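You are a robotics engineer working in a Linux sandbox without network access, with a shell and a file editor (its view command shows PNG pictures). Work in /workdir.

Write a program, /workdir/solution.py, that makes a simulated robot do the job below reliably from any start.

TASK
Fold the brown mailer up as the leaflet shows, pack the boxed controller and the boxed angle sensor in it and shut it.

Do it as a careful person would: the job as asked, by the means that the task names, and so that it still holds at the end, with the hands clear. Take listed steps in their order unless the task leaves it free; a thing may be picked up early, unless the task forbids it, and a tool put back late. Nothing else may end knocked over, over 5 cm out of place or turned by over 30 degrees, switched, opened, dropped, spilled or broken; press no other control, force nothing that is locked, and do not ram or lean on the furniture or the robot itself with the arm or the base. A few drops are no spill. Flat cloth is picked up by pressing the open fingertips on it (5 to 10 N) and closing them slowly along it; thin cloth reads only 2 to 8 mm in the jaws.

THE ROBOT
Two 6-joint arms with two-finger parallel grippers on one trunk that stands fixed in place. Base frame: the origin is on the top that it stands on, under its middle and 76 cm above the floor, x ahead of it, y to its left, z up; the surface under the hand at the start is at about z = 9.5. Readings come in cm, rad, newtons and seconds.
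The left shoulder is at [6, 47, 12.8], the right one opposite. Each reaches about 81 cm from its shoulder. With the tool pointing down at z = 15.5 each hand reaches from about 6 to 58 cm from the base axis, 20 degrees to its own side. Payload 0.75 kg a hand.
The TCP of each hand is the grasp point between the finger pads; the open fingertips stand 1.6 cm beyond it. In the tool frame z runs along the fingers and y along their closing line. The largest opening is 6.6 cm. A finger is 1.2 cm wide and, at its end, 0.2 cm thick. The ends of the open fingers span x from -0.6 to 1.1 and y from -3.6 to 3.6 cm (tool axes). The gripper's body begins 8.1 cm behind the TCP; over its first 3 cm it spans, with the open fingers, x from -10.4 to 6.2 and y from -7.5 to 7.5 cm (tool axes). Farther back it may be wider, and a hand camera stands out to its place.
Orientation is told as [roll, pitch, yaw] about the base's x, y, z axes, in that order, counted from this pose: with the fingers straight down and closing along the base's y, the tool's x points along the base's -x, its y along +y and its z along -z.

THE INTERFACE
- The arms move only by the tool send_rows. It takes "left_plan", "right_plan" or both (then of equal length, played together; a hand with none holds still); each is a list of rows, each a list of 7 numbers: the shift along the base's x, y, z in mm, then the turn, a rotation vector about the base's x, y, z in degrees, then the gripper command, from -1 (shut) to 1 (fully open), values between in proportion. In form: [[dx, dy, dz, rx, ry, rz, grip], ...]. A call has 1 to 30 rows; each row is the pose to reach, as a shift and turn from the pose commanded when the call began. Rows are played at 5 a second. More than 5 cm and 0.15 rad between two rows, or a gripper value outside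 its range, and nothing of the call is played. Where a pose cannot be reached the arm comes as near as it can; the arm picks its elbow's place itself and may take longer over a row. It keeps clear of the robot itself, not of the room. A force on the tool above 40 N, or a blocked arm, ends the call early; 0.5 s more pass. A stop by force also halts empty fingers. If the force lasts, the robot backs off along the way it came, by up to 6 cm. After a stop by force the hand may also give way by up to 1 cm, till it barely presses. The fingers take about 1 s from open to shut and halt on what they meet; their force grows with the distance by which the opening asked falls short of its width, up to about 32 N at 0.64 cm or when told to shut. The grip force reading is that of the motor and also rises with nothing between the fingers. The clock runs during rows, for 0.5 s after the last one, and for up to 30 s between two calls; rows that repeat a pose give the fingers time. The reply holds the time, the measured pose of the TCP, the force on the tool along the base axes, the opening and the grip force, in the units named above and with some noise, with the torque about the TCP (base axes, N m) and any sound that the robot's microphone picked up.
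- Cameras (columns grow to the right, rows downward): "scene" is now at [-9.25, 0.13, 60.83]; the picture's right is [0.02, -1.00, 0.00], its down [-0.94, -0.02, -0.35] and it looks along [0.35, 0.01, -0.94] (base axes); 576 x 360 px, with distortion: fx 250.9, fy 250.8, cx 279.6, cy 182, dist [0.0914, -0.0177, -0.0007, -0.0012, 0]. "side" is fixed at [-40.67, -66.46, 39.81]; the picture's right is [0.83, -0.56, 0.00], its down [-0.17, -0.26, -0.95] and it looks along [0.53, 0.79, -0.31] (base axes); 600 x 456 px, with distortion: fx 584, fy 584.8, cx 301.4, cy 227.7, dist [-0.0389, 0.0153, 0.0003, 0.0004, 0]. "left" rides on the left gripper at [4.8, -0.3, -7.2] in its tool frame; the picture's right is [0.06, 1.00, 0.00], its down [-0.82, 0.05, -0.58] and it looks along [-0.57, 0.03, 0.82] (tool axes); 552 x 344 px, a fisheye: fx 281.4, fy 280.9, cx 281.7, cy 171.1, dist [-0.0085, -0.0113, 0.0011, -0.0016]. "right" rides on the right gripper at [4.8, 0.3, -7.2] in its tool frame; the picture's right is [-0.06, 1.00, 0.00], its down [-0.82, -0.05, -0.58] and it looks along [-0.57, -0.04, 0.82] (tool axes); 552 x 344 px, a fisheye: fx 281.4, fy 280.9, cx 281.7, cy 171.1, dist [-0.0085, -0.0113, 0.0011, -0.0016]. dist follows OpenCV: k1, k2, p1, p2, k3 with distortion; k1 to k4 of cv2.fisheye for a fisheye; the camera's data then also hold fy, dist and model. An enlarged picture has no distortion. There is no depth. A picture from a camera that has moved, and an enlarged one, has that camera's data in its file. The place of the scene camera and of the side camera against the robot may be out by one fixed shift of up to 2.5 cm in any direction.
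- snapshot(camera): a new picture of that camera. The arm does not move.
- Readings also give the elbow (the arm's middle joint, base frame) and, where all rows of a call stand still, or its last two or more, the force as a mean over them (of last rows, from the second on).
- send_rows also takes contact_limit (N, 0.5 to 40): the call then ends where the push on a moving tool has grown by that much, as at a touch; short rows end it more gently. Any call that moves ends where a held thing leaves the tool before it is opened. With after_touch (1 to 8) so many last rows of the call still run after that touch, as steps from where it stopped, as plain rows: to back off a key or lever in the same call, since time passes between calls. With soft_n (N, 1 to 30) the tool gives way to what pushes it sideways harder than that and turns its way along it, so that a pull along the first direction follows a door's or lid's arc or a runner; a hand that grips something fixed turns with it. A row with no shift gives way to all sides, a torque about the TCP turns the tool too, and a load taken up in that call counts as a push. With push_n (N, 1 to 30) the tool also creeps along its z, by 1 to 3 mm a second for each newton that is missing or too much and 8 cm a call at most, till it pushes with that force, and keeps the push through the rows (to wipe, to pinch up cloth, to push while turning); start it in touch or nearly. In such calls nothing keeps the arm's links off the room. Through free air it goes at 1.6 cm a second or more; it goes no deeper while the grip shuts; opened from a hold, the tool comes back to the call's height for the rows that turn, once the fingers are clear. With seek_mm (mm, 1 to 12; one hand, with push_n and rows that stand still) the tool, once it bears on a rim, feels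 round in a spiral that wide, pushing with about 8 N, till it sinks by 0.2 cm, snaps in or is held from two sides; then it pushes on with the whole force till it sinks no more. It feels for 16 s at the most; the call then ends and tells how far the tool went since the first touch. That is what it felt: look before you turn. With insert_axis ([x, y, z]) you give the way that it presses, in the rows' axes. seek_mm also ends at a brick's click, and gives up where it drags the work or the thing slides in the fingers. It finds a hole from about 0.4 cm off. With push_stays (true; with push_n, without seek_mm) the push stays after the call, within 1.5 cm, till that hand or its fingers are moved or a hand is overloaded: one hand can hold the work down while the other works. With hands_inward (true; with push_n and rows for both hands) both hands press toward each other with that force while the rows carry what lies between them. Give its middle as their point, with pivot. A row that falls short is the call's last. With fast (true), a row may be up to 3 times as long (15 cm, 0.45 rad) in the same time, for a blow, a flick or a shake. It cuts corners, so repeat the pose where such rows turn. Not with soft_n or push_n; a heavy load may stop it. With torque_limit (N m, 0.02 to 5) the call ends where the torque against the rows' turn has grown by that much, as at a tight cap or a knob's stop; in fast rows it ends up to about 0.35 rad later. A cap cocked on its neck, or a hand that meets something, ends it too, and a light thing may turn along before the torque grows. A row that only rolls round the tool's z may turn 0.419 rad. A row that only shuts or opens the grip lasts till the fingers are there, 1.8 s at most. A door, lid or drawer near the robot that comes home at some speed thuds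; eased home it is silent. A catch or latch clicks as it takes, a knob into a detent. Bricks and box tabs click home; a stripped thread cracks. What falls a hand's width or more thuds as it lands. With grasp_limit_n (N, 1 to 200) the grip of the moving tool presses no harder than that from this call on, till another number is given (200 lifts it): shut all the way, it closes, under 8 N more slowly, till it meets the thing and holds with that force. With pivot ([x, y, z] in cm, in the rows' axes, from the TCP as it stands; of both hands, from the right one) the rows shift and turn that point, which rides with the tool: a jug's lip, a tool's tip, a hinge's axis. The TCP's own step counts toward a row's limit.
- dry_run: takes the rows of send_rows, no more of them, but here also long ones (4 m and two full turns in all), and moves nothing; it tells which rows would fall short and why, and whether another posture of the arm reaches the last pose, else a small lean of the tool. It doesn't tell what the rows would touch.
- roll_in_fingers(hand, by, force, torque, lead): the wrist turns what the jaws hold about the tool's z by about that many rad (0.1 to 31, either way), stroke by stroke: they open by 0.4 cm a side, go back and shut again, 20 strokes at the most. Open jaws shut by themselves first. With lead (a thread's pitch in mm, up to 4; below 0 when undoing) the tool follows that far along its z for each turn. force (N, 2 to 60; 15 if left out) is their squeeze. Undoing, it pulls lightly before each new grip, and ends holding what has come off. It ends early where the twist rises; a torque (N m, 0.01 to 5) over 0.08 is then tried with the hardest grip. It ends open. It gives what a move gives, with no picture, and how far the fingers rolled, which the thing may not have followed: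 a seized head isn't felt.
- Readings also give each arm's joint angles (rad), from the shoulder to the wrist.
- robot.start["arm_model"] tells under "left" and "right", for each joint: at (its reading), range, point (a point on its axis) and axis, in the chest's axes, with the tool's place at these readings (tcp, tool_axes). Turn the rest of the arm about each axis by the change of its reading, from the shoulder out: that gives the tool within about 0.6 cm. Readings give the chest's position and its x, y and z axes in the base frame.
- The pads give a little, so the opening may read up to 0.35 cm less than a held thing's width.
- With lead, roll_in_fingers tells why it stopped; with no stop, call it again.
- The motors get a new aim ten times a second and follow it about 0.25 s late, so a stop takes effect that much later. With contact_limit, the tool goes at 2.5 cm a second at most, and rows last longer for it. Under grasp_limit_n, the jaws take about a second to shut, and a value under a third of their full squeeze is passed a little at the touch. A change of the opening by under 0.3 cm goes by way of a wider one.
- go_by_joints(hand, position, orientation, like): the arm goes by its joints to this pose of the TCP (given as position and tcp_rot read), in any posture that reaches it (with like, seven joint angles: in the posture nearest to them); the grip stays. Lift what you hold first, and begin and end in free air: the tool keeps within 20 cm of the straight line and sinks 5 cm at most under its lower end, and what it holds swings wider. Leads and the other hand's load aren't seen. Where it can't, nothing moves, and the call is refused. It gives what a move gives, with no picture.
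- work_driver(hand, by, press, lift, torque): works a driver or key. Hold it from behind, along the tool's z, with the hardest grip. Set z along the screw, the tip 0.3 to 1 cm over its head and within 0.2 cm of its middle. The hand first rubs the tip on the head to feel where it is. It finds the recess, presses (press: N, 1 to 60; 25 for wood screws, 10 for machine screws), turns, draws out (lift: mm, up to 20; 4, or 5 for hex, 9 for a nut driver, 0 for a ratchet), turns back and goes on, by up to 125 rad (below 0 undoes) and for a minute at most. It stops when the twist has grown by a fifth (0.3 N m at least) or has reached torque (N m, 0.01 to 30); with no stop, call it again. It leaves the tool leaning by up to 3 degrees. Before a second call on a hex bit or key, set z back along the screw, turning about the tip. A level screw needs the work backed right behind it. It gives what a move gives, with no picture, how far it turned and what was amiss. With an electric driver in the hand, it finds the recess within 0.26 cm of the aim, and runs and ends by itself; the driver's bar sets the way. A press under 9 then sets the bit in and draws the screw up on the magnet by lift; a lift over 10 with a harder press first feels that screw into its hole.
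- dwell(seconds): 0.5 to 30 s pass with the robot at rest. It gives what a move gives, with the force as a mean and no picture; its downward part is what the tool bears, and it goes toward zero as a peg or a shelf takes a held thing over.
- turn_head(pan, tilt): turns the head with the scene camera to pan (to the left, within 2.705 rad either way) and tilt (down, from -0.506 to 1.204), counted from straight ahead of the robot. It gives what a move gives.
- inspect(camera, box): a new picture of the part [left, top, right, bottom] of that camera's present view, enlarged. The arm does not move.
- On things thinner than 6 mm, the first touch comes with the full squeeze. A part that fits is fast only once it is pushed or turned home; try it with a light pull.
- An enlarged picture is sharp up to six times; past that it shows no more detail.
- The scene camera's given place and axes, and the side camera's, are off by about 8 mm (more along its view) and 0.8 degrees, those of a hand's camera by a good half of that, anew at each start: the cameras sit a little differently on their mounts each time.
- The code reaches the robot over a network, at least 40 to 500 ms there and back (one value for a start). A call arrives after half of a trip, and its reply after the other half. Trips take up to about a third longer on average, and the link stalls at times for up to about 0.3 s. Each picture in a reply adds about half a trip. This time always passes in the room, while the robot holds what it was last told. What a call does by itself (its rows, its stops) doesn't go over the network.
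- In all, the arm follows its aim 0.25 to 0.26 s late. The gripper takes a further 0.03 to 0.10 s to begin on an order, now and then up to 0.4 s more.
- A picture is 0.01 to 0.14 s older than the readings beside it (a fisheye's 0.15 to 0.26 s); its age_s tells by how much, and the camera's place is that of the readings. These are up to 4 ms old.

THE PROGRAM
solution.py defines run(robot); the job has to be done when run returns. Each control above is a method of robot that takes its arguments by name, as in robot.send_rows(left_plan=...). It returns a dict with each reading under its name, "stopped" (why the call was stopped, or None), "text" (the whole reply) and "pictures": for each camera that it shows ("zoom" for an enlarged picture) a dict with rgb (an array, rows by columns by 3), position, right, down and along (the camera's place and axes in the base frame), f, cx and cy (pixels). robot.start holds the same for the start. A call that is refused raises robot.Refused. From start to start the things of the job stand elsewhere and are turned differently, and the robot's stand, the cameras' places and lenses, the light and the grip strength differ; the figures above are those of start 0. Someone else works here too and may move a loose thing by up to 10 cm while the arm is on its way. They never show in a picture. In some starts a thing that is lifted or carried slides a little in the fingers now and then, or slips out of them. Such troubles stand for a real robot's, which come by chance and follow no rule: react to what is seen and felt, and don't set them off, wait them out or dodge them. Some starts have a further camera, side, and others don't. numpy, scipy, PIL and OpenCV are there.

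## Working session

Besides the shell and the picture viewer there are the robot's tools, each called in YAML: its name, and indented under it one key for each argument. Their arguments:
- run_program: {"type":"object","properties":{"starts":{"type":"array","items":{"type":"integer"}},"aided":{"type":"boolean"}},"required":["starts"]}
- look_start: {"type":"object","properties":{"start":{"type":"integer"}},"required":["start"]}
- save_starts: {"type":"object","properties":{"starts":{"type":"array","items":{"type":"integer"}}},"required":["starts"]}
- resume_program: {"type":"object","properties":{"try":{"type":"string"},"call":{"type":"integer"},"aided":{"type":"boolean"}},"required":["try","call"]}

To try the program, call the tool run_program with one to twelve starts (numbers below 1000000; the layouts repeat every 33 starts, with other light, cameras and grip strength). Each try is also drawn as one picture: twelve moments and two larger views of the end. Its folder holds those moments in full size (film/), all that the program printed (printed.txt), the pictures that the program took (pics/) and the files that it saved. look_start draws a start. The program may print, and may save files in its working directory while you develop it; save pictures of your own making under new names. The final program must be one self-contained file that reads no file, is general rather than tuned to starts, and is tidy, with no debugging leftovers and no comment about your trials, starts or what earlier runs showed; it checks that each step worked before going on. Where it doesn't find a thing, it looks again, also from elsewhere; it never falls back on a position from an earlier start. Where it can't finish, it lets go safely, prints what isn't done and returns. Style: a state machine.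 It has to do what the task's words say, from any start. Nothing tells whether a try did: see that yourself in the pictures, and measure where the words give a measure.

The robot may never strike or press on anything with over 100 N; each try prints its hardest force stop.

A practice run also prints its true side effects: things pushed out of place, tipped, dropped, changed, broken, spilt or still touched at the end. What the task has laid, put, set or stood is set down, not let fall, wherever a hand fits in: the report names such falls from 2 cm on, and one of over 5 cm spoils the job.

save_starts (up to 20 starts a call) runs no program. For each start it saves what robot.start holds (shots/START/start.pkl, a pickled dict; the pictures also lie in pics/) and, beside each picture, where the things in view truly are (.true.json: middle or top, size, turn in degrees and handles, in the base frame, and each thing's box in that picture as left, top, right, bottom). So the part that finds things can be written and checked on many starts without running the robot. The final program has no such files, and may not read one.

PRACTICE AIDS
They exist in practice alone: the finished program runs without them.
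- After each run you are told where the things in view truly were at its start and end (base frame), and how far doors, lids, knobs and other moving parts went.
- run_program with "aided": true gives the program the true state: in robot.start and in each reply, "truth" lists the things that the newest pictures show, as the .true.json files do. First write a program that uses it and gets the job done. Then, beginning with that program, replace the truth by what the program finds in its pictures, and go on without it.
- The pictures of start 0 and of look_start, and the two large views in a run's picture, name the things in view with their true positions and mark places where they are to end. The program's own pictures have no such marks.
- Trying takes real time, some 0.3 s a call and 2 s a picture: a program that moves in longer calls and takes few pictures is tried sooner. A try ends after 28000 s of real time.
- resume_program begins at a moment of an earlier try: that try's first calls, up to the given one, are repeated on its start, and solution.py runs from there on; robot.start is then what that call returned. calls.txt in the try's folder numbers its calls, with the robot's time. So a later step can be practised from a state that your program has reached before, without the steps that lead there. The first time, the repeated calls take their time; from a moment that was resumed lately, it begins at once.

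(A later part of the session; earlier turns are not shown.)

run_program:
  starts: [112,113,114,115,116,117,118,119,120,121,122,123]
  aided: true

```text
start 112: the program ran to its end; ended at 746 s after 373 calls; force stops 0; side effects: none; picture: runs/089_start112/film.png
truly, at the start (base frame, cm): brown mailer middle [3.3, 18.7, 0.1], turned -83.0 degrees; boxed controller middle [1.1, -24.3, 1.4], turned 152.0 degrees; brown mailer inside top [3.7, 18.7, 0.3], turned -83.0 degrees; boxed angle sensor middle [5.2, -16.6, 1.4], turned 152.0 degrees; black test lead middle [26.9, -39.3, 11.1]; white sensor cable middle [31.1, -44.7, 11.2]; black crocodile clip middle [31.7, -34.5, 12.6], turned -90.0 degrees; white motor wire middle [38.4, -41.7, 12.9]; black crocodile clip middle [34.6, -32.1, 13.3], turned -90.0 degrees; yellow motor wire middle [38.8, -42.4, 12.4]; wire-frame motor driver middle [37.6, -36.3, 11.4], turned -90.0 degrees; yellow pointer middle [33.7, -29.0, 14.1], turned to 97.0 degrees (shut 0.0, open 140.0); black sensor wire middle [41.6, -46.9, 15.7]; motor rig middle [40.3, -31.4, 20.3], turned -90.0 degrees; red supply lead middle [25.0, -30.0, 10.1]; tyre dial middle [34.0, -28.7, 11.9], turned -90.0 degrees
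truly, at the end (base frame, cm): brown mailer middle [14.2, 17.1, 0.1], turned 167.0 degrees; boxed controller middle [11.1, 17.2, 1.3], turned 82.0 degrees; brown mailer inside top [14.1, 16.7, 0.3], turned 167.0 degrees; boxed angle sensor middle [17.1, 16.0, 1.2], turned 77.0 degrees; red motor switch middle [23.8, -16.0, 11.8], turned to 12.0 degrees (shut -12.0, open 12.0); black switch box middle [23.8, -16.0, 10.5], turned -90.0 degrees; red supply lead middle [25.0, -30.0, 10.1]; black battery lead middle [35.1, -17.7, 13.5]; brown mailer front wall middle [15.3, 22.0, 3.2], turned to 86.8 degrees (shut 90.0, open 0.0); brown mailer lid middle [14.2, 17.0, 6.2], turned to 91.9 degrees (shut 90.0, open 0.0); loose-ended white wire middle [35.4, -22.4, 12.0]; yellow pointer middle [33.7, -29.0, 14.1], turned to 97.0 degrees (shut 0.0, open 140.0); brown mailer tuck flap middle [15.2, 21.6, 3.1], turned to 87.6 degrees (shut 90.0, open 0.0); brown mailer left wall top middle [21.9, 15.3, 6.4], turned to 86.7 degrees (shut 90.0, open 0.0); red battery lead middle [29.3, 0.0, 12.0]; brown mailer left front ear middle [22.6, 18.2, 3.2], turned to 89.4 degrees (shut 90.0, open 0.0)
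truly, parts that move: yellow pointer turns from 0 (shut) to 140 (open) degrees: 97 at the start, 97 to 97 on the way, 97 at the end; red motor switch turns from -12 (shut) to 12 (open) degrees: 12 at the start, 12 to 12 on the way, 12 at the end; brown mailer left lid wing turns from 90 (shut) to 0 (open) degrees: 0 at the start, 0 to 172 on the way, 91.5 at the end; brown mailer back wall turns from 90 (shut) to 0 (open) degrees: -0 at the start, -0 to 156.4 on the way, 90.7 at the end; brown mailer left back ear turns from 90 (shut) to 0 (open) degrees: 0 at the start, -44.4 to 152.6 on the way, 89.4 at the end; brown mailer left outer wall turns from 90 (shut) to 0 (open) degrees: -0 at the start, -0 to 91 on the way, 89.6 at the end; brown mailer left wall top turns from 90 (shut) to 0 (open) degrees: -0 at the start, -0.6 to 96.8 on the way, 86.7 at the end; brown mailer lid turns from 90 (shut) to 0 (open) degrees: -0 at the start, -1.9 to 91.9 on the way, 91.9 at the end

start 113: the program ran to its end; ended at 767 s after 355 calls; force stops 0; side effects: none; picture: runs/089_start113/film.png
truly, at the start (base frame, cm): brown mailer middle [3.6, 21.0, 0.1], turned -82.0 degrees; boxed controller middle [15.9, -22.3, 1.4], turned -25.0 degrees; brown mailer inside top [4.0, 21.0, 0.3], turned -82.0 degrees; boxed angle sensor middle [12.2, -30.2, 1.4], turned -25.0 degrees; red battery lead middle [34.3, -5.0, 12.0]; red crocodile clip middle [40.9, -7.8, 20.3], turned -85.0 degrees; lead battery middle [44.3, -8.1, 14.9], turned -85.0 degrees; red motor switch middle [28.8, -21.0, 11.8], turned to 12.0 degrees (shut -12.0, open 12.0); black switch box middle [28.8, -21.0, 10.5], turned -90.0 degrees; mailer leaflet middle [48.5, 32.4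, 13.3], turned -95.0 degrees; black battery lead middle [40.1, -22.7, 13.5]; grey usb cable middle [49.0, -1.1, 4.1]; brown mailer tuck flap middle [26.8, 24.3, 0.1], turned to -0.0 degrees (shut 90.0, open 0.0); grey usb plug middle [47.6, -19.4, 11.7], turned 75.0 degrees; brown mailer right lid wing middle [20.7, 13.8, 0.1], turned to 0.0 degrees (shut 90.0, open 0.0); loose-ended white wire middle [40.4, -27.4, 12.0]
truly, at the end (base frame, cm): brown mailer middle [14.1, 15.4, 0.1], turned 168.0 degrees; boxed controller middle [11.1, 15.4, 1.3], turned -101.0 degrees; brown mailer inside top [14.0, 15.0, 0.3], turned 168.0 degrees; boxed angle sensor middle [17.1, 14.2, 1.2], turned -100.0 degrees; red motor switch middle [28.8, -21.0, 11.8], turned to 12.0 degrees (shut -12.0, open 12.0); black switch box middle [28.8, -21.0, 10.5], turned -90.0 degrees; brown mailer front wall middle [15.1, 20.5, 3.2], turned to 83.7 degrees (shut 90.0, open 0.0); brown mailer tuck flap middle [15.0, 20.0, 3.1], turned to 87.7 degrees (shut 90.0, open 0.0); brown mailer lid middle [14.1, 15.4, 6.2], turned to 91.7 degrees (shut 90.0, open 0.0); grey spares tray middle [14.1, -26.1, 0.5], turned -25.0 degrees; brown mailer left wall top middle [21.9, 13.8, 6.4], turned to 85.2 degrees (shut 90.0, open 0.0); red battery lead middle [34.3, -5.0, 12.0]; brown mailer left front ear middle [22.5, 16.8, 3.3], turned to 89.4 degrees (shut 90.0, open 0.0); brown mailer right wall top middle [6.3, 17.0, 6.4], turned to 92.0 degrees (shut 90.0, open 0.0); red supply lead middle [30.0, -35.0, 10.1]; brown mailer left lid wing middle [21.0, 13.8, 3.9], turned to 94.3 degrees (shut 90.0, open 0.0)
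truly, parts that move: red motor switch turns from -12 (shut) to 12 (open) degrees: 12 at the start, 12 to 12 on the way, 12 at the end; brown mailer tuck flap turns from 90 (shut) to 0 (open) degrees: -0 at the start, -3.2 to 108.8 on the way, 87.7 at the end; brown mailer right lid wing turns from 90 (shut) to 0 (open) degrees: 0 at the start, 0 to 172 on the way, 93.8 at the end; brown mailer right inner wall turns from 90 (shut) to 0 (open) degrees: -0 at the start, -1.7 to 110.3 on the way, 87.4 at the end; brown mailer right back ear turns from 90 (shut) to 0 (open) degrees: 0 at the start, -52.4 to 161.1 on the way, 89.4 at the end; brown mailer right wall top turns from 90 (shut) to 0 (open) degrees: -0 at the start, -2.3 to 97.7 on the way, 92 at the end; brown mailer lid turns from 90 (shut) to 0 (open) degrees: -0 at the start, -1.3 to 91.7 on the way, 91.7 at the end; brown mailer left lid wing turns from 90 (shut) to 0 (open) degrees: 0 at the start, 0 to 172 on the way, 94.3 at the end

start 114: the program ran to its end; ended at 738 s after 352 calls; force stops 0; side effects: none; picture: runs/089_start114/film.png
truly, at the start (base frame, cm): brown mailer middle [5.7, 24.4, 0.1], turned -67.0 degrees; boxed controller middle [9.8, -17.3, 1.4], turned 30.0 degrees; brown mailer inside top [6.0, 24.6, 0.3], turned -67.0 degrees; boxed angle sensor middle [14.2, -24.8, 1.4], turned 30.0 degrees; red crocodile clip middle [35.9, -2.8, 20.3], turned -85.0 degrees; red battery lead middle [29.3, 0.0, 12.0]; lead battery middle [39.3, -3.1, 14.9], turned -85.0 degrees; red motor switch middle [23.8, -16.0, 11.8], turned to 12.0 degrees (shut -12.0, open 12.0); black switch box middle [23.8, -16.0, 10.5], turned -90.0 degrees; black battery lead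 middle [35.1, -17.7, 13.5]; grey usb cable middle [44.0, 3.9, 4.1]; grey usb plug middle [42.6, -14.4, 11.7], turned 75.0 degrees; blue controller board middle [41.9, -19.5, 14.4], turned 57.0 degrees; loose-ended white wire middle [35.4, -22.4, 12.0]; brown mailer right inner wall middle [12.8, 7.8, 0.1], turned to -0.0 degrees (shut 90.0, open 0.0); thin red wire middle [37.2, -22.9, 11.8]
truly, at the end (base frame, cm): brown mailer middle [13.9, 15.9, 0.1], turned 167.0 degrees; boxed controller middle [10.8, 15.9, 1.3], turned -100.0 degrees; brown mailer inside top [13.8, 15.5, 0.3], turned 167.0 degrees; boxed angle sensor middle [16.8, 14.6, 1.2], turned -102.0 degrees; red motor switch middle [23.8, -16.0, 11.8], turned to 12.0 degrees (shut -12.0, open 12.0); black switch box middle [23.8, -16.0, 10.5], turned -90.0 degrees; red supply lead middle [25.0, -30.0, 10.1]; black battery lead middle [35.1, -17.7, 13.5]; grey spares tray middle [11.9, -20.9, 0.5], turned 30.0 degrees; brown mailer front wall middle [15.0, 20.9, 3.2], turned to 84.6 degrees (shut 90.0, open 0.0); loose-ended white wire middle [35.4, -22.4, 12.0]; yellow pointer middle [33.7, -29.0, 14.1], turned to 97.0 degrees (shut 0.0, open 140.0); brown mailer tuck flap middle [14.9, 20.4, 3.1], turned to 88.1 degrees (shut 90.0, open 0.0); brown mailer lid middle [13.9, 15.9, 6.2], turned to 91.4 degrees (shut 90.0, open 0.0); brown mailer left wall top middle [21.7, 14.1, 6.4], turned to 90.8 degrees (shut 90.0, open 0.0); red battery lead middle [29.3, 0.0, 12.0]
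truly, parts that move: red motor switch turns from -12 (shut) to 12 (open) degrees: 12 at the start, 12 to 12 on the way, 12 at the end; brown mailer right inner wall turns from 90 (shut) to 0 (open) degrees: -0 at the start, -1.6 to 99.3 on the way, 84.6 at the end; brown mailer right wall top turns from 90 (shut) to 0 (open) degrees: -0 at the start, -1.6 to 96.1 on the way, 94.7 at the end; brown mailer right outer wall turns from 90 (shut) to 0 (open) degrees: -0 at the start, -6.7 to 90.4 on the way, 89.6 at the end; brown mailer right back ear turns from 90 (shut) to 0 (open) degrees: 0 at the start, -56.2 to 165.2 on the way, 89.4 at the end; yellow pointer turns from 0 (shut) to 140 (open) degrees: 97 at the start, 97 to 97 on the way, 97 at the end; brown mailer lid turns from 90 (shut) to 0 (open) degrees: -0 at the start, -2.1 to 91.4 on the way, 91.4 at the end; brown mailer back wall turns from 90 (shut) to 0 (open) degrees: -0 at the start, -0 to 159.2 on the way, 91.2 at the end

start 115: the program ran to its end; ended at 770 s after 386 calls; force stops 0; side effects: none; picture: runs/089_start115/film.png
truly, at the start (base frame, cm): brown mailer middle [9.5, 17.4, 0.1], turned -93.0 degrees; boxed controller middle [17.2, -18.3, 1.4], turned -99.0 degrees; brown mailer inside top [9.9, 17.4, 0.3], turned -93.0 degrees; boxed angle sensor middle [8.6, -16.9, 1.4], turned -99.0 degrees; red crocodile clip middle [40.9, -7.8, 20.3], turned -85.0 degrees; red battery lead middle [34.3, -5.0, 12.0]; lead battery middle [44.3, -8.1, 14.9], turned -85.0 degrees; red motor switch middle [28.8, -21.0, 11.8], turned to 12.0 degrees (shut -12.0, open 12.0); mailer leaflet middle [49.9, 31.1, 13.3], turned -88.0 degrees; black switch box middle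 [28.8, -21.0, 10.5], turned -90.0 degrees; black battery lead middle [40.1, -22.7, 13.5]; brown mailer right lid wing middle [24.9, 7.1, 0.1], turned to 0.0 degrees (shut 90.0, open 0.0); grey usb plug middle [47.6, -19.5, 11.7], turned 75.0 degrees; brown mailer left lid wing middle [25.8, 26.2, 0.1], turned to 0.0 degrees (shut 90.0, open 0.0); loose-ended white wire middle [40.4, -27.4, 12.0]; grey usb cable middle [49.0, -1.1, 4.1]
truly, at the end (base frame, cm): brown mailer middle [13.1, 15.9, 0.1], turned 167.0 degrees; boxed controller middle [10.1, 16.0, 1.3], turned -98.0 degrees; brown mailer inside top [13.0, 15.5, 0.3], turned 167.0 degrees; boxed angle sensor middle [15.9, 14.5, 1.2], turned -103.0 degrees; red motor switch middle [28.8, -21.0, 11.8], turned to 12.0 degrees (shut -12.0, open 12.0); black switch box middle [28.8, -21.0, 10.5], turned -90.0 degrees; grey spares tray middle [13.1, -17.3, 0.5], turned -99.0 degrees; brown mailer front wall middle [14.3, 20.9, 3.2], turned to 84.4 degrees (shut 90.0, open 0.0); brown mailer tuck flap middle [14.2, 20.4, 3.1], turned to 88.1 degrees (shut 90.0, open 0.0); brown mailer lid middle [13.1, 15.9, 6.2], turned to 91.4 degrees (shut 90.0, open 0.0); brown mailer left wall top middle [20.8, 14.0, 6.4], turned to 84.3 degrees (shut 90.0, open 0.0); red battery lead middle [34.3, -5.0, 12.0]; brown mailer left front ear middle [21.5, 17.0, 3.3], turned to 89.4 degrees (shut 90.0, open 0.0); brown mailer right wall top middle [5.3, 17.7, 6.4], turned to 94.2 degrees (shut 90.0, open 0.0); red supply lead middle [30.0, -35.0, 10.1]; brown mailer left lid wing middle [19.9, 14.1, 3.9], turned to 93.4 degrees (shut 90.0, open 0.0)
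truly, parts that move: red motor switch turns from -12 (shut) to 12 (open) degrees: 12 at the start, 12 to 12 on the way, 12 at the end; brown mailer right lid wing turns from 90 (shut) to 0 (open) degrees: 0 at the start, 0 to 172 on the way, 91.8 at the end; brown mailer left lid wing turns from 90 (shut) to 0 (open) degrees: 0 at the start, 0 to 172 on the way, 93.4 at the end; brown mailer right back ear turns from 90 (shut) to 0 (open) degrees: 0 at the start, -52.7 to 163 on the way, 89.4 at the end; brown mailer right inner wall turns from 90 (shut) to 0 (open) degrees: -0 at the start, -0.8 to 110.1 on the way, 85.1 at the end; brown mailer left back ear turns from 90 (shut) to 0 (open) degrees: 0 at the start, -52.7 to 161.3 on the way, 89.4 at the end; brown mailer left wall top turns from 90 (shut) to 0 (open) degrees: -0 at the start, -0.6 to 100 on the way, 84.3 at the end; brown mailer left outer wall turns from 90 (shut) to 0 (open) degrees: -0 at the start, -0.1 to 91.8 on the way, 89.6 at the end
pick: the fingers came down on the boxed controller

start 116: the program ran to its end; ended at 762 s after 353 calls; force stops 0; side effects: none; picture: runs/089_start116/film.png
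truly, at the start (base frame, cm): brown mailer middle [15.8, 29.0, 0.1], turned -46.0 degrees; boxed controller middle [14.2, -20.7, 1.4], turned -61.0 degrees; brown mailer inside top [16.1, 29.2, 0.3], turned -46.0 degrees; boxed angle sensor middle [6.5, -24.8, 1.4], turned -61.0 degrees; white motor wire middle [43.4, -46.7, 12.9]; yellow motor wire middle [43.8, -47.4, 12.4]; black sensor wire middle [46.6, -51.9, 15.7]; white sensor cable middle [36.1, -49.7, 11.2]; motor rig middle [45.3, -36.4, 20.3], turned -90.0 degrees; black crocodile clip middle [36.7, -39.5, 12.6], turned -90.0 degrees; wire-frame motor driver middle [42.6, -41.3, 11.4], turned -90.0 degrees; black crocodile clip middle [39.6, -37.1, 13.3], turned -90.0 degrees; black test lead middle [31.9, -44.3, 11.1]; yellow pointer middle [38.7, -34.0, 14.1], turned to 97.0 degrees (shut 0.0, open 140.0); long rod middle [46.8, -52.4, 32.3], turned to 97.0 degrees (shut 0.0, open 97.0); tyre dial middle [39.0, -33.7, 11.9], turned -90.0 degrees
truly, at the end (base frame, cm): brown mailer middle [13.9, 16.9, 0.1], turned 169.0 degrees; boxed controller middle [10.9, 16.8, 1.3], turned -99.0 degrees; brown mailer inside top [13.8, 16.5, 0.3], turned 169.0 degrees; boxed angle sensor middle [16.9, 15.7, 1.2], turned -102.0 degrees; red motor switch middle [28.8, -21.0, 11.8], turned to 12.0 degrees (shut -12.0, open 12.0); black switch box middle [28.8, -21.0, 10.5], turned -90.0 degrees; brown mailer front wall middle [14.9, 21.9, 3.2], turned to 86.1 degrees (shut 90.0, open 0.0); brown mailer lid middle [13.9, 16.9, 6.2], turned to 91.4 degrees (shut 90.0, open 0.0); brown mailer tuck flap middle [14.8, 21.5, 3.1], turned to 88.1 degrees (shut 90.0, open 0.0); brown mailer left wall top middle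 [21.7, 15.4, 6.4], turned to 91.5 degrees (shut 90.0, open 0.0); grey spares tray middle [10.5, -22.7, 0.5], turned -61.0 degrees; brown mailer left front ear middle [22.2, 18.3, 3.2], turned to 89.4 degrees (shut 90.0, open 0.0); red battery lead middle [34.3, -5.0, 12.0]; brown mailer right wall top middle [6.1, 18.5, 6.4], turned to 94.2 degrees (shut 90.0, open 0.0); brown mailer left lid wing middle [20.8, 15.4, 3.9], turned to 93.6 degrees (shut 90.0, open 0.0); brown mailer right front ear middle [6.7, 21.4, 3.2], turned to 89.4 degrees (shut 90.0, open 0.0)
truly, parts that move: yellow pointer turns from 0 (shut) to 140 (open) degrees: 97 at the start, 97 to 97 on the way, 97 at the end; long rod turns from 0 (shut) to 97 (open) degrees: 97 at the start, 97 to 97 on the way, 97 at the end; red motor switch turns from -12 (shut) to 12 (open) degrees: 12 at the start, 12 to 12 on the way, 12 at the end; brown mailer back wall turns from 90 (shut) to 0 (open) degrees: -0 at the start, -0.1 to 159.8 on the way, 91.2 at the end; brown mailer right back ear turns from 90 (shut) to 0 (open) degrees: 0 at the start, -58.2 to 166.4 on the way, 89.4 at the end; brown mailer front wall turns from 90 (shut) to 0 (open) degrees: 0 at the start, 0 to 103 on the way, 86.1 at the end; brown mailer right outer wall turns from 90 (shut) to 0 (open) degrees: -0 at the start, -6.5 to 90.4 on the way, 89.6 at the end; brown mailer left back ear turns from 90 (shut) to 0 (open) degrees: 0 at the start, -58.2 to 160.2 on the way, 89.4 at the end

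start 117: the program ran to its end; ended at 783 s after 367 calls; force stops 0; side effects: none; picture: runs/089_start117/film.png
truly, at the start (base frame, cm): brown mailer middle [10.4, 21.0, 0.1], turned -68.0 degrees; boxed controller middle [8.6, -22.5, 1.4], turned -96.0 degrees; brown mailer inside top [10.8, 21.2, 0.3], turned -68.0 degrees; boxed angle sensor middle [-0.1, -21.6, 1.4], turned -96.0 degrees; white motor wire middle [43.4, -46.7, 12.9]; yellow motor wire middle [43.8, -47.4, 12.4]; black sensor wire middle [46.6, -51.9, 15.7]; white sensor cable middle [36.1, -49.7, 11.2]; motor rig middle [45.3, -36.4, 20.3], turned -90.0 degrees; black crocodile clip middle [36.7, -39.5, 12.6], turned -90.0 degrees; wire-frame motor driver middle [42.6, -41.3, 11.4], turned -90.0 degrees; black crocodile clip middle [39.6, -37.1, 13.3], turned -90.0 degrees; black test lead middle [31.9, -44.3, 11.1]; yellow pointer middle [38.7, -34.0, 14.1], turned to 97.0 degrees (shut 0.0, open 140.0); long rod middle [46.8, -52.4, 32.3], turned to 97.0 degrees (shut 0.0, open 97.0); tyre dial middle [39.0, -33.7, 11.9], turned -90.0 degrees
truly, at the end (base frame, cm): brown mailer middle [14.0, 15.4, 0.1], turned 168.0 degrees; boxed controller middle [10.6, 15.4, 1.3], turned -101.0 degrees; brown mailer inside top [13.9, 15.0, 0.3], turned 168.0 degrees; boxed angle sensor middle [16.9, 14.3, 1.2], turned 77.0 degrees; red motor switch middle [28.8, -21.0, 11.8], turned to 12.0 degrees (shut -12.0, open 12.0); black switch box middle [28.8, -21.0, 10.5], turned -90.0 degrees; brown mailer front wall middle [15.1, 20.4, 3.2], turned to 84.5 degrees (shut 90.0, open 0.0); brown mailer tuck flap middle [15.0, 19.9, 3.1], turned to 87.9 degrees (shut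 90.0, open 0.0); brown mailer lid middle [13.9, 15.3, 6.2], turned to 91.6 degrees (shut 90.0, open 0.0); brown mailer left wall top middle [21.7, 13.7, 6.4], turned to 86.6 degrees (shut 90.0, open 0.0); red battery lead middle [34.3, -5.0, 12.0]; grey spares tray middle [4.4, -22.1, 0.5], turned -96.0 degrees; brown mailer left front ear middle [22.4, 16.6, 3.3], turned to 89.4 degrees (shut 90.0, open 0.0); brown mailer right wall top middle [6.2, 17.1, 6.4], turned to 94.3 degrees (shut 90.0, open 0.0); brown mailer left lid wing middle [20.9, 13.7, 3.9], turned to 91.7 degrees (shut 90.0, open 0.0); red supply lead middle [30.0, -35.0, 10.1]
truly, parts that move: yellow pointer turns from 0 (shut) to 140 (open) degrees: 97 at the start, 97 to 97 on the way, 97 at the end; long rod turns from 0 (shut) to 97 (open) degrees: 97 at the start, 97 to 97 on the way, 97 at the end; red motor switch turns from -12 (shut) to 12 (open) degrees: 12 at the start, 12 to 12 on the way, 12 at the end; brown mailer left lid wing turns from 90 (shut) to 0 (open) degrees: 0 at the start, 0 to 172 on the way, 91.7 at the end; brown mailer left back ear turns from 90 (shut) to 0 (open) degrees: 0 at the start, -47.4 to 160.3 on the way, 89.4 at the end; brown mailer back wall turns from 90 (shut) to 0 (open) degrees: -0 at the start, -0 to 156.9 on the way, 91 at the end; brown mailer lid turns from 90 (shut) to 0 (open) degrees: -0 at the start, -2.2 to 91.7 on the way, 91.6 at the end; brown mailer left outer wall turns from 90 (shut) to 0 (open) degrees: -0 at the start, -0 to 91.7 on the way, 89.6 at the end

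start 118: the program ran to its end; ended at 824 s after 380 calls; force stops 0; side effects: none; picture: runs/089_start118/film.png
truly, at the start (base frame, cm): brown mailer middle [0.9, 15.8, 0.1], turned -67.0 degrees; boxed controller middle [2.6, -15.7, 1.4], turned -12.0 degrees; brown mailer inside top [1.3, 16.0, 0.3], turned -67.0 degrees; boxed angle sensor middle [0.8, -24.2, 1.4], turned -12.0 degrees; black test lead middle [26.9, -39.3, 11.1]; white sensor cable middle [31.1, -44.7, 11.2]; black crocodile clip middle [31.7, -34.5, 12.6], turned -90.0 degrees; white motor wire middle [38.4, -41.7, 12.9]; black crocodile clip middle [34.6, -32.1, 13.3], turned -90.0 degrees; yellow motor wire middle [38.8, -42.4, 12.4]; wire-frame motor driver middle [37.6, -36.3, 11.4], turned -90.0 degrees; yellow pointer middle [33.7, -29.0, 14.1], turned to 97.0 degrees (shut 0.0, open 140.0); black sensor wire middle [41.6, -46.9, 15.7]; motor rig middle [40.3, -31.4, 20.3], turned -90.0 degrees; red supply lead middle [25.0, -30.0, 10.1]; tyre dial middle [34.0, -28.7, 11.9], turned -90.0 degrees
truly, at the end (base frame, cm): brown mailer middle [13.7, 15.8, 0.1], turned 167.0 degrees; boxed controller middle [10.5, 15.9, 1.3], turned 80.0 degrees; brown mailer inside top [13.6, 15.4, 0.3], turned 167.0 degrees; boxed angle sensor middle [16.4, 14.6, 1.2], turned -102.0 degrees; red motor switch middle [23.8, -16.0, 11.8], turned to 12.0 degrees (shut -12.0, open 12.0); black switch box middle [23.8, -16.0, 10.5], turned -90.0 degrees; red supply lead middle [25.0, -30.0, 10.1]; black battery lead middle [35.1, -17.7, 13.5]; yellow pointer middle [33.7, -29.0, 14.1], turned to 97.0 degrees (shut 0.0, open 140.0); loose-ended white wire middle [35.4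, -22.4, 12.0]; brown mailer front wall middle [14.9, 20.9, 3.2], turned to 83.0 degrees (shut 90.0, open 0.0); brown mailer lid middle [13.7, 15.8, 6.2], turned to 91.4 degrees (shut 90.0, open 0.0); brown mailer tuck flap middle [14.8, 20.4, 3.1], turned to 88.0 degrees (shut 90.0, open 0.0); red battery lead middle [29.3, 0.0, 12.0]; brown mailer left wall top middle [21.4, 14.0, 6.4], turned to 87.3 degrees (shut 90.0, open 0.0); red crocodile clip middle [35.9, -2.8, 20.3], turned -85.0 degrees
truly, parts that move: yellow pointer turns from 0 (shut) to 140 (open) degrees: 97 at the start, 97 to 97 on the way, 97 at the end; red motor switch turns from -12 (shut) to 12 (open) degrees: 12 at the start, 12 to 12 on the way, 12 at the end; brown mailer tuck flap turns from 90 (shut) to 0 (open) degrees: -0 at the start, -3.2 to 107.3 on the way, 88 at the end; brown mailer left lid wing turns from 90 (shut) to 0 (open) degrees: 0 at the start, -1.8 to 172 on the way, 93.6 at the end; brown mailer lid turns from 90 (shut) to 0 (open) degrees: -0 at the start, -1.4 to 91.4 on the way, 91.4 at the end; brown mailer left back ear turns from 90 (shut) to 0 (open) degrees: 0 at the start, -50.7 to 160 on the way, 89.4 at the end; brown mailer left outer wall turns from 90 (shut) to 0 (open) degrees: -0 at the start, -0 to 91.4 on the way, 89.6 at the end; brown mailer back wall turns from 90 (shut) to 0 (open) degrees: -0 at the start, -0 to 157.6 on the way, 91.2 at the end

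start 119: the program ran to its end; ended at 763 s after 361 calls; force stops 0; side effects: none; picture: runs/089_start119/film.png
truly, at the start (base frame, cm): brown mailer middle [6.0, 22.7, 0.1], turned -51.0 degrees; boxed controller middle [16.5, -8.5, 1.4], turned 11.0 degrees; brown mailer inside top [6.4, 23.0, 0.3], turned -51.0 degrees; boxed angle sensor middle [18.2, -17.0, 1.4], turned 11.0 degrees; black sensor wire middle [46.6, -41.9, 15.7]; white sensor cable middle [36.1, -39.7, 11.2]; yellow motor wire middle [43.8, -37.4, 12.4]; white motor wire middle [43.4, -36.7, 12.9]; long rod middle [46.8, -42.4, 32.3], turned to 97.0 degrees (shut 0.0, open 97.0); motor rig middle [45.3, -26.4, 20.3], turned -90.0 degrees; black test lead middle [31.9, -34.3, 11.1]; wire-frame motor driver middle [42.6, -31.3, 11.4], turned -90.0 degrees; black crocodile clip middle [36.7, -29.5, 12.6], turned -90.0 degrees; black crocodile clip middle [39.6, -27.1, 13.3], turned -90.0 degrees; yellow pointer middle [38.7, -24.0, 14.1], turned to 97.0 degrees (shut 0.0, open 140.0); grey mouse cable middle [50.4, -54.7, 0.5]
truly, at the end (base frame, cm): brown mailer middle [13.4, 16.1, 0.1], turned 167.0 degrees; boxed controller middle [10.2, 16.1, 1.3], turned -100.0 degrees; brown mailer inside top [13.3, 15.7, 0.3], turned 167.0 degrees; boxed angle sensor middle [16.3, 14.9, 1.2], turned -102.0 degrees; red motor switch middle [28.8, -11.0, 11.8], turned to 12.0 degrees (shut -12.0, open 12.0); black switch box middle [28.8, -11.0, 10.5], turned -90.0 degrees; red supply lead middle [30.0, -25.0, 10.1]; grey spares tray middle [17.3, -12.6, 0.5], turned 11.0 degrees; brown mailer front wall middle [14.5, 21.1, 3.2], turned to 85.4 degrees (shut 90.0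, open 0.0); brown mailer lid middle [13.4, 16.1, 6.2], turned to 91.4 degrees (shut 90.0, open 0.0); brown mailer tuck flap middle [14.4, 20.7, 3.1], turned to 88.1 degrees (shut 90.0, open 0.0); brown mailer left wall top middle [21.1, 14.4, 6.4], turned to 92.9 degrees (shut 90.0, open 0.0); brown mailer left front ear middle [21.8, 17.3, 3.3], turned to 89.4 degrees (shut 90.0, open 0.0); brown mailer right wall top middle [5.6, 17.8, 6.4], turned to 91.5 degrees (shut 90.0, open 0.0); yellow pointer middle [38.7, -24.0, 14.1], turned to 97.0 degrees (shut 0.0, open 140.0); brown mailer left lid wing middle [20.3, 14.4, 3.9], turned to 93.5 degrees (shut 90.0, open 0.0)
truly, parts that move: long rod turns from 0 (shut) to 97 (open) degrees: 97 at the start, 97 to 97 on the way, 97 at the end; yellow pointer turns from 0 (shut) to 140 (open) degrees: 97 at the start, 97 to 97 on the way, 97 at the end; red motor switch turns from -12 (shut) to 12 (open) degrees: 12 at the start, 12 to 12 on the way, 12 at the end; brown mailer lid turns from 90 (shut) to 0 (open) degrees: -0 at the start, -1.9 to 91.5 on the way, 91.4 at the end; brown mailer back wall turns from 90 (shut) to 0 (open) degrees: -0 at the start, -0 to 156.7 on the way, 91.2 at the end; brown mailer right lid wing turns from 90 (shut) to 0 (open) degrees: 0 at the start, 0 to 172 on the way, 91.8 at the end; brown mailer tuck flap turns from 90 (shut) to 0 (open) degrees: -0 at the start, -2.3 to 107.7 on the way, 88.1 at the end; brown mailer right back ear turns from 90 (shut) to 0 (open) degrees: 0 at the start, -46.8 to 171.7 on the way, 89.4 at the end

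start 120: the program ran to its end; ended at 740 s after 362 calls; force stops 0; side effects: none; picture: runs/089_start120/film.png
truly, at the start (base frame, cm): brown mailer middle [12.3, 13.7, 0.1], turned -84.0 degrees; boxed controller middle [15.9, -24.1, 1.4], turned -155.0 degrees; brown mailer inside top [12.7, 13.8, 0.3], turned -84.0 degrees; boxed angle sensor middle [12.2, -16.2, 1.4], turned -155.0 degrees; red battery lead middle [34.3, -5.0, 12.0]; red crocodile clip middle [40.9, -7.8, 20.3], turned -85.0 degrees; red motor switch middle [28.8, -21.0, 11.8], turned to 12.0 degrees (shut -12.0, open 12.0); black switch box middle [28.8, -21.0, 10.5], turned -90.0 degrees; lead battery middle [44.3, -8.1, 14.9], turned -85.0 degrees; black battery lead middle [40.1, -22.7, 13.5]; brown mailer tuck flap middle [35.5, 16.4, 0.1], turned to -0.0 degrees (shut 90.0, open 0.0); brown mailer lid middle [28.0, 15.5, 0.1], turned to -0.0 degrees (shut 90.0, open 0.0); brown mailer right lid wing middle [29.1, 6.1, 0.1], turned to 0.0 degrees (shut 90.0, open 0.0); brown mailer back wall middle [20.2, 14.6, 0.1], turned to -0.0 degrees (shut 90.0, open 0.0); grey usb plug middle [47.6, -19.5, 11.7], turned 75.0 degrees; brown mailer left lid wing middle [27.0, 25.0, 0.1], turned to 0.0 degrees (shut 90.0, open 0.0)
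truly, at the end (base frame, cm): brown mailer middle [13.7, 15.3, 0.1], turned 170.0 degrees; boxed controller middle [10.8, 15.0, 1.3], turned 81.0 degrees; brown mailer inside top [13.6, 14.9, 0.3], turned 170.0 degrees; boxed angle sensor middle [16.8, 14.3, 1.2], turned 81.0 degrees; red motor switch middle [28.8, -21.0, 11.8], turned to 12.0 degrees (shut -12.0, open 12.0); black switch box middle [28.8, -21.0, 10.5], turned -90.0 degrees; grey spares tray middle [14.1, -20.3, 0.5], turned -155.0 degrees; brown mailer front wall middle [14.6, 20.4, 3.2], turned to 84.4 degrees (shut 90.0, open 0.0); brown mailer tuck flap middle [14.5, 19.9, 3.1], turned to 87.5 degrees (shut 90.0, open 0.0); brown mailer lid middle [13.7, 15.2, 6.2], turned to 91.9 degrees (shut 90.0, open 0.0); brown mailer left wall top middle [21.5, 14.0, 6.4], turned to 81.0 degrees (shut 90.0, open 0.0); brown mailer left front ear middle [22.0, 17.0, 3.3], turned to 89.4 degrees (shut 90.0, open 0.0); red battery lead middle [34.3, -5.0, 12.0]; brown mailer right wall top middle [5.9, 16.6, 6.4], turned to 94.1 degrees (shut 90.0, open 0.0); brown mailer left lid wing middle [20.7, 13.9, 3.9], turned to 93.6 degrees (shut 90.0, open 0.0); red supply lead middle [30.0, -35.0, 10.1]
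truly, parts that move: red motor switch turns from -12 (shut) to 12 (open) degrees: 12 at the start, 12 to 12 on the way, 12 at the end; brown mailer tuck flap turns from 90 (shut) to 0 (open) degrees: -0 at the start, -2.2 to 109.8 on the way, 87.5 at the end; brown mailer lid turns from 90 (shut) to 0 (open) degrees: -0 at the start, -2.2 to 92 on the way, 91.9 at the end; brown mailer right lid wing turns from 90 (shut) to 0 (open) degrees: 0 at the start, 0 to 172 on the way, 93.6 at the end; brown mailer back wall turns from 90 (shut) to 0 (open) degrees: -0 at the start, -0 to 157.2 on the way, 90.7 at the end; brown mailer left lid wing turns from 90 (shut) to 0 (open) degrees: 0 at the start, 0 to 172 on the way, 93.6 at the end; brown mailer right inner wall turns from 90 (shut) to 0 (open) degrees: -0 at the start, -0.6 to 101.4 on the way, 85.2 at the end; brown mailer right back ear turns from 90 (shut) to 0 (open) degrees: 0 at the start, -48.6 to 162.3 on the way, 89.4 at the end

start 121: the program ran to its end; ended at 812 s after 370 calls; force stops 0; side effects: none; picture: runs/089_start121/film.png
truly, at the start (base frame, cm): brown mailer middle [10.0, 15.5, 0.1], turned -84.0 degrees; boxed controller middle [12.8, -26.4, 1.4], turned -146.0 degrees; brown mailer inside top [10.4, 15.5, 0.3], turned -84.0 degrees; boxed angle sensor middle [7.9, -19.2, 1.4], turned -146.0 degrees; red battery lead middle [34.3, -5.0, 12.0]; red motor switch middle [28.8, -21.0, 11.8], turned to 12.0 degrees (shut -12.0, open 12.0); black switch box middle [28.8, -21.0, 10.5], turned -90.0 degrees; red crocodile clip middle [40.9, -7.8, 20.3], turned -85.0 degrees; lead battery middle [44.3, -8.1, 14.9], turned -85.0 degrees; black battery lead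 middle [40.1, -22.7, 13.5]; loose-ended white wire middle [40.4, -27.4, 12.0]; grey usb plug middle [47.6, -19.5, 11.7], turned 75.0 degrees; thin red wire middle [42.2, -27.9, 11.8]; blue controller board middle [46.9, -24.5, 14.4], turned 57.0 degrees; red supply lead middle [30.0, -35.0, 10.1]; yellow lamp wire middle [49.4, -21.8, 13.5]
truly, at the end (base frame, cm): brown mailer middle [14.5, 15.7, 0.1], turned 166.0 degrees; boxed controller middle [11.3, 16.0, 1.3], turned 81.0 degrees; brown mailer inside top [14.4, 15.3, 0.3], turned 166.0 degrees; boxed angle sensor middle [17.4, 14.5, 1.2], turned 77.0 degrees; red motor switch middle [28.8, -21.0, 11.8], turned to 12.0 degrees (shut -12.0, open 12.0); black switch box middle [28.8, -21.0, 10.5], turned -90.0 degrees; brown mailer front wall middle [15.7, 20.7, 3.2], turned to 84.2 degrees (shut 90.0, open 0.0); grey spares tray middle [10.4, -22.9, 0.5], turned -146.0 degrees; brown mailer lid middle [14.5, 15.7, 6.2], turned to 91.4 degrees (shut 90.0, open 0.0); brown mailer tuck flap middle [15.5, 20.2, 3.1], turned to 88.0 degrees (shut 90.0, open 0.0); brown mailer left wall top middle [22.2, 13.8, 6.4], turned to 88.4 degrees (shut 90.0, open 0.0); brown mailer right wall top middle [6.7, 17.5, 6.4], turned to 93.4 degrees (shut 90.0, open 0.0); brown mailer left front ear middle [22.9, 16.8, 3.3], turned to 89.4 degrees (shut 90.0, open 0.0); red battery lead middle [34.3, -5.0, 12.0]; brown mailer right front ear middle [7.5, 20.5, 3.3], turned to 89.4 degrees (shut 90.0, open 0.0); brown mailer left lid wing middle [21.3, 13.9, 3.9], turned to 93.7 degrees (shut 90.0, open 0.0)
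truly, parts that move: red motor switch turns from -12 (shut) to 12 (open) degrees: 12 at the start, 12 to 12 on the way, 12 at the end; brown mailer right inner wall turns from 90 (shut) to 0 (open) degrees: -0 at the start, -1.5 to 110.7 on the way, 86 at the end; brown mailer right wall top turns from 90 (shut) to 0 (open) degrees: -0 at the start, -1.9 to 96.5 on the way, 93.4 at the end; brown mailer right outer wall turns from 90 (shut) to 0 (open) degrees: -0 at the start, -7.4 to 90.4 on the way, 89.6 at the end; brown mailer right back ear turns from 90 (shut) to 0 (open) degrees: 0 at the start, -53.5 to 165.6 on the way, 89.4 at the end; brown mailer left lid wing turns from 90 (shut) to 0 (open) degrees: 0 at the start, 0 to 172 on the way, 93.7 at the end; brown mailer left back ear turns from 90 (shut) to 0 (open) degrees: 0 at the start, -53.5 to 158.3 on the way, 89.4 at the end; brown mailer left wall top turns from 90 (shut) to 0 (open) degrees: -0 at the start, -0.5 to 97.3 on the way, 88.4 at the end

start 122: the program ran to its end; ended at 757 s after 363 calls; force stops 0; side effects: none; picture: runs/089_start122/film.png
truly, at the start (base frame, cm): brown mailer middle [12.8, 19.5, 0.1], turned -120.0 degrees; boxed controller middle [3.7, -20.8, 1.4], turned 122.0 degrees; brown mailer inside top [13.1, 19.3, 0.3], turned -120.0 degrees; boxed angle sensor middle [11.1, -16.3, 1.4], turned 122.0 degrees; red crocodile clip middle [40.9, -7.8, 20.3], turned -85.0 degrees; red battery lead middle [34.3, -5.0, 12.0]; lead battery middle [44.3, -8.1, 14.9], turned -85.0 degrees; red motor switch middle [28.8, -21.0, 11.8], turned to 12.0 degrees (shut -12.0, open 12.0); black battery lead middle [40.1, -22.7, 13.5]; black switch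 box middle [28.8, -21.0, 10.5], turned -90.0 degrees; grey usb cable middle [49.0, -1.1, 4.1]; grey usb plug middle [47.6, -19.5, 11.7], turned 75.0 degrees; brown mailer tuck flap middle [33.0, 7.8, 0.1], turned to -0.0 degrees (shut 90.0, open 0.0); blue controller board middle [46.9, -24.5, 14.4], turned 57.0 degrees; brown mailer right lid wing middle [21.7, 3.3, 0.1], turned to 0.0 degrees (shut 90.0, open 0.0); loose-ended white wire middle [40.4, -27.4, 12.0]
truly, at the end (base frame, cm): brown mailer middle [13.8, 16.6, 0.1], turned 168.0 degrees; boxed controller middle [10.7, 16.5, 1.3], turned -99.0 degrees; brown mailer inside top [13.8, 16.2, 0.3], turned 168.0 degrees; boxed angle sensor middle [16.7, 15.4, 1.2], turned 78.0 degrees; red motor switch middle [28.8, -21.0, 11.8], turned to 12.0 degrees (shut -12.0, open 12.0); black switch box middle [28.8, -21.0, 10.5], turned -90.0 degrees; brown mailer front wall middle [14.9, 21.6, 3.2], turned to 85.6 degrees (shut 90.0, open 0.0); brown mailer lid middle [13.8, 16.6, 6.2], turned to 91.4 degrees (shut 90.0, open 0.0); grey spares tray middle [7.3, -18.7, 0.5], turned 122.0 degrees; brown mailer tuck flap middle [14.8, 21.2, 3.1], turned to 88.1 degrees (shut 90.0, open 0.0); brown mailer left wall top middle [21.6, 15.0, 6.4], turned to 82.3 degrees (shut 90.0, open 0.0); red battery lead middle [34.3, -5.0, 12.0]; brown mailer left front ear middle [22.2, 17.9, 3.2], turned to 89.4 degrees (shut 90.0, open 0.0); brown mailer right wall top middle [6.1, 18.2, 6.4], turned to 94.3 degrees (shut 90.0, open 0.0); brown mailer left lid wing middle [20.7, 15.0, 3.9], turned to 94.0 degrees (shut 90.0, open 0.0); brown mailer right front ear middle [6.7, 21.1, 3.2], turned to 89.4 degrees (shut 90.0, open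 0.0)
truly, parts that move: red motor switch turns from -12 (shut) to 12 (open) degrees: 12 at the start, 12 to 12 on the way, 12 at the end; brown mailer tuck flap turns from 90 (shut) to 0 (open) degrees: -0 at the start, -3.4 to 106.9 on the way, 88.1 at the end; brown mailer right lid wing turns from 90 (shut) to 0 (open) degrees: 0 at the start, 0 to 172 on the way, 92.9 at the end; brown mailer lid turns from 90 (shut) to 0 (open) degrees: -0 at the start, -2 to 91.6 on the way, 91.4 at the end; brown mailer right back ear turns from 90 (shut) to 0 (open) degrees: 0 at the start, -52.4 to 164.6 on the way, 89.4 at the end; brown mailer left outer wall turns from 90 (shut) to 0 (open) degrees: -0 at the start, -0.1 to 92 on the way, 89.6 at the end; brown mailer left wall top turns from 90 (shut) to 0 (open) degrees: -0 at the start, -0.6 to 100.8 on the way, 82.3 at the end; brown mailer left inner wall turns from 90 (shut) to 0 (open) degrees: -0 at the start, -0 to 100.3 on the way, 97 at the end

start 123: the program ran to its end; ended at 724 s after 356 calls; force stops 0; side effects: none; picture: runs/089_start123/film.png
truly, at the start (base frame, cm): brown mailer middle [7.1, 28.1, 0.1], turned -103.0 degrees; boxed controller middle [14.3, -19.5, 1.4], turned 169.0 degrees; brown mailer inside top [7.4, 28.0, 0.3], turned -103.0 degrees; boxed angle sensor middle [15.9, -10.9, 1.4], turned 169.0 degrees; black sensor wire middle [46.6, -41.9, 15.7]; white sensor cable middle [36.1, -39.7, 11.2]; yellow motor wire middle [43.8, -37.4, 12.4]; white motor wire middle [43.4, -36.7, 12.9]; long rod middle [46.8, -42.4, 32.3], turned to 97.0 degrees (shut 0.0, open 97.0); motor rig middle [45.3, -26.4, 20.3], turned -90.0 degrees; black test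 lead middle [31.9, -34.3, 11.1]; wire-frame motor driver middle [42.6, -31.3, 11.4], turned -90.0 degrees; black crocodile clip middle [36.7, -29.5, 12.6], turned -90.0 degrees; black crocodile clip middle [39.6, -27.1, 13.3], turned -90.0 degrees; yellow pointer middle [38.7, -24.0, 14.1], turned to 97.0 degrees (shut 0.0, open 140.0); round charging plug at the laptop middle [51.5, -39.0, 1.4], turned -89.0 degrees
truly, at the end (base frame, cm): brown mailer middle [13.5, 16.1, 0.1], turned 167.0 degrees; boxed controller middle [10.4, 16.3, 1.3], turned 83.0 degrees; brown mailer inside top [13.4, 15.7, 0.3], turned 167.0 degrees; boxed angle sensor middle [16.4, 15.1, 1.2], turned 76.0 degrees; red motor switch middle [28.8, -11.0, 11.8], turned to 12.0 degrees (shut -12.0, open 12.0); black switch box middle [28.8, -11.0, 10.5], turned -90.0 degrees; red supply lead middle [30.0, -25.0, 10.1]; grey spares tray middle [15.1, -15.3, 0.5], turned 169.0 degrees; brown mailer front wall middle [14.7, 21.2, 3.2], turned to 84.2 degrees (shut 90.0, open 0.0); brown mailer lid middle [13.5, 16.1, 6.2], turned to 91.4 degrees (shut 90.0, open 0.0); brown mailer tuck flap middle [14.6, 20.7, 3.1], turned to 88.1 degrees (shut 90.0, open 0.0); brown mailer left wall top middle [21.3, 14.3, 6.4], turned to 87.8 degrees (shut 90.0, open 0.0); brown mailer right wall top middle [5.8, 17.9, 6.4], turned to 91.6 degrees (shut 90.0, open 0.0); brown mailer left front ear middle [21.9, 17.3, 3.3], turned to 89.4 degrees (shut 90.0, open 0.0); yellow pointer middle [38.7, -24.0, 14.1], turned to 97.0 degrees (shut 0.0, open 140.0); brown mailer right front ear middle [6.5, 20.9, 3.3], turned to 89.4 degrees (shut 90.0, open 0.0)
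truly, parts that move: long rod turns from 0 (shut) to 97 (open) degrees: 97 at the start, 97 to 97 on the way, 97 at the end; yellow pointer turns from 0 (shut) to 140 (open) degrees: 97 at the start, 97 to 97 on the way, 97 at the end; red motor switch turns from -12 (shut) to 12 (open) degrees: 12 at the start, 12 to 12 on the way, 12 at the end; brown mailer back wall turns from 90 (shut) to 0 (open) degrees: -0 at the start, -0.1 to 158.7 on the way, 91.2 at the end; brown mailer left back ear turns from 90 (shut) to 0 (open) degrees: 0 at the start, -53.1 to 158.8 on the way, 89.4 at the end; brown mailer lid turns from 90 (shut) to 0 (open) degrees: -0 at the start, -1.4 to 91.5 on the way, 91.4 at the end; brown mailer left lid wing turns from 90 (shut) to 0 (open) degrees: 0 at the start, 0 to 172 on the way, 93.7 at the end; brown mailer left outer wall turns from 90 (shut) to 0 (open) degrees: -0 at the start, -0.1 to 91.3 on the way, 89.6 at the end
```

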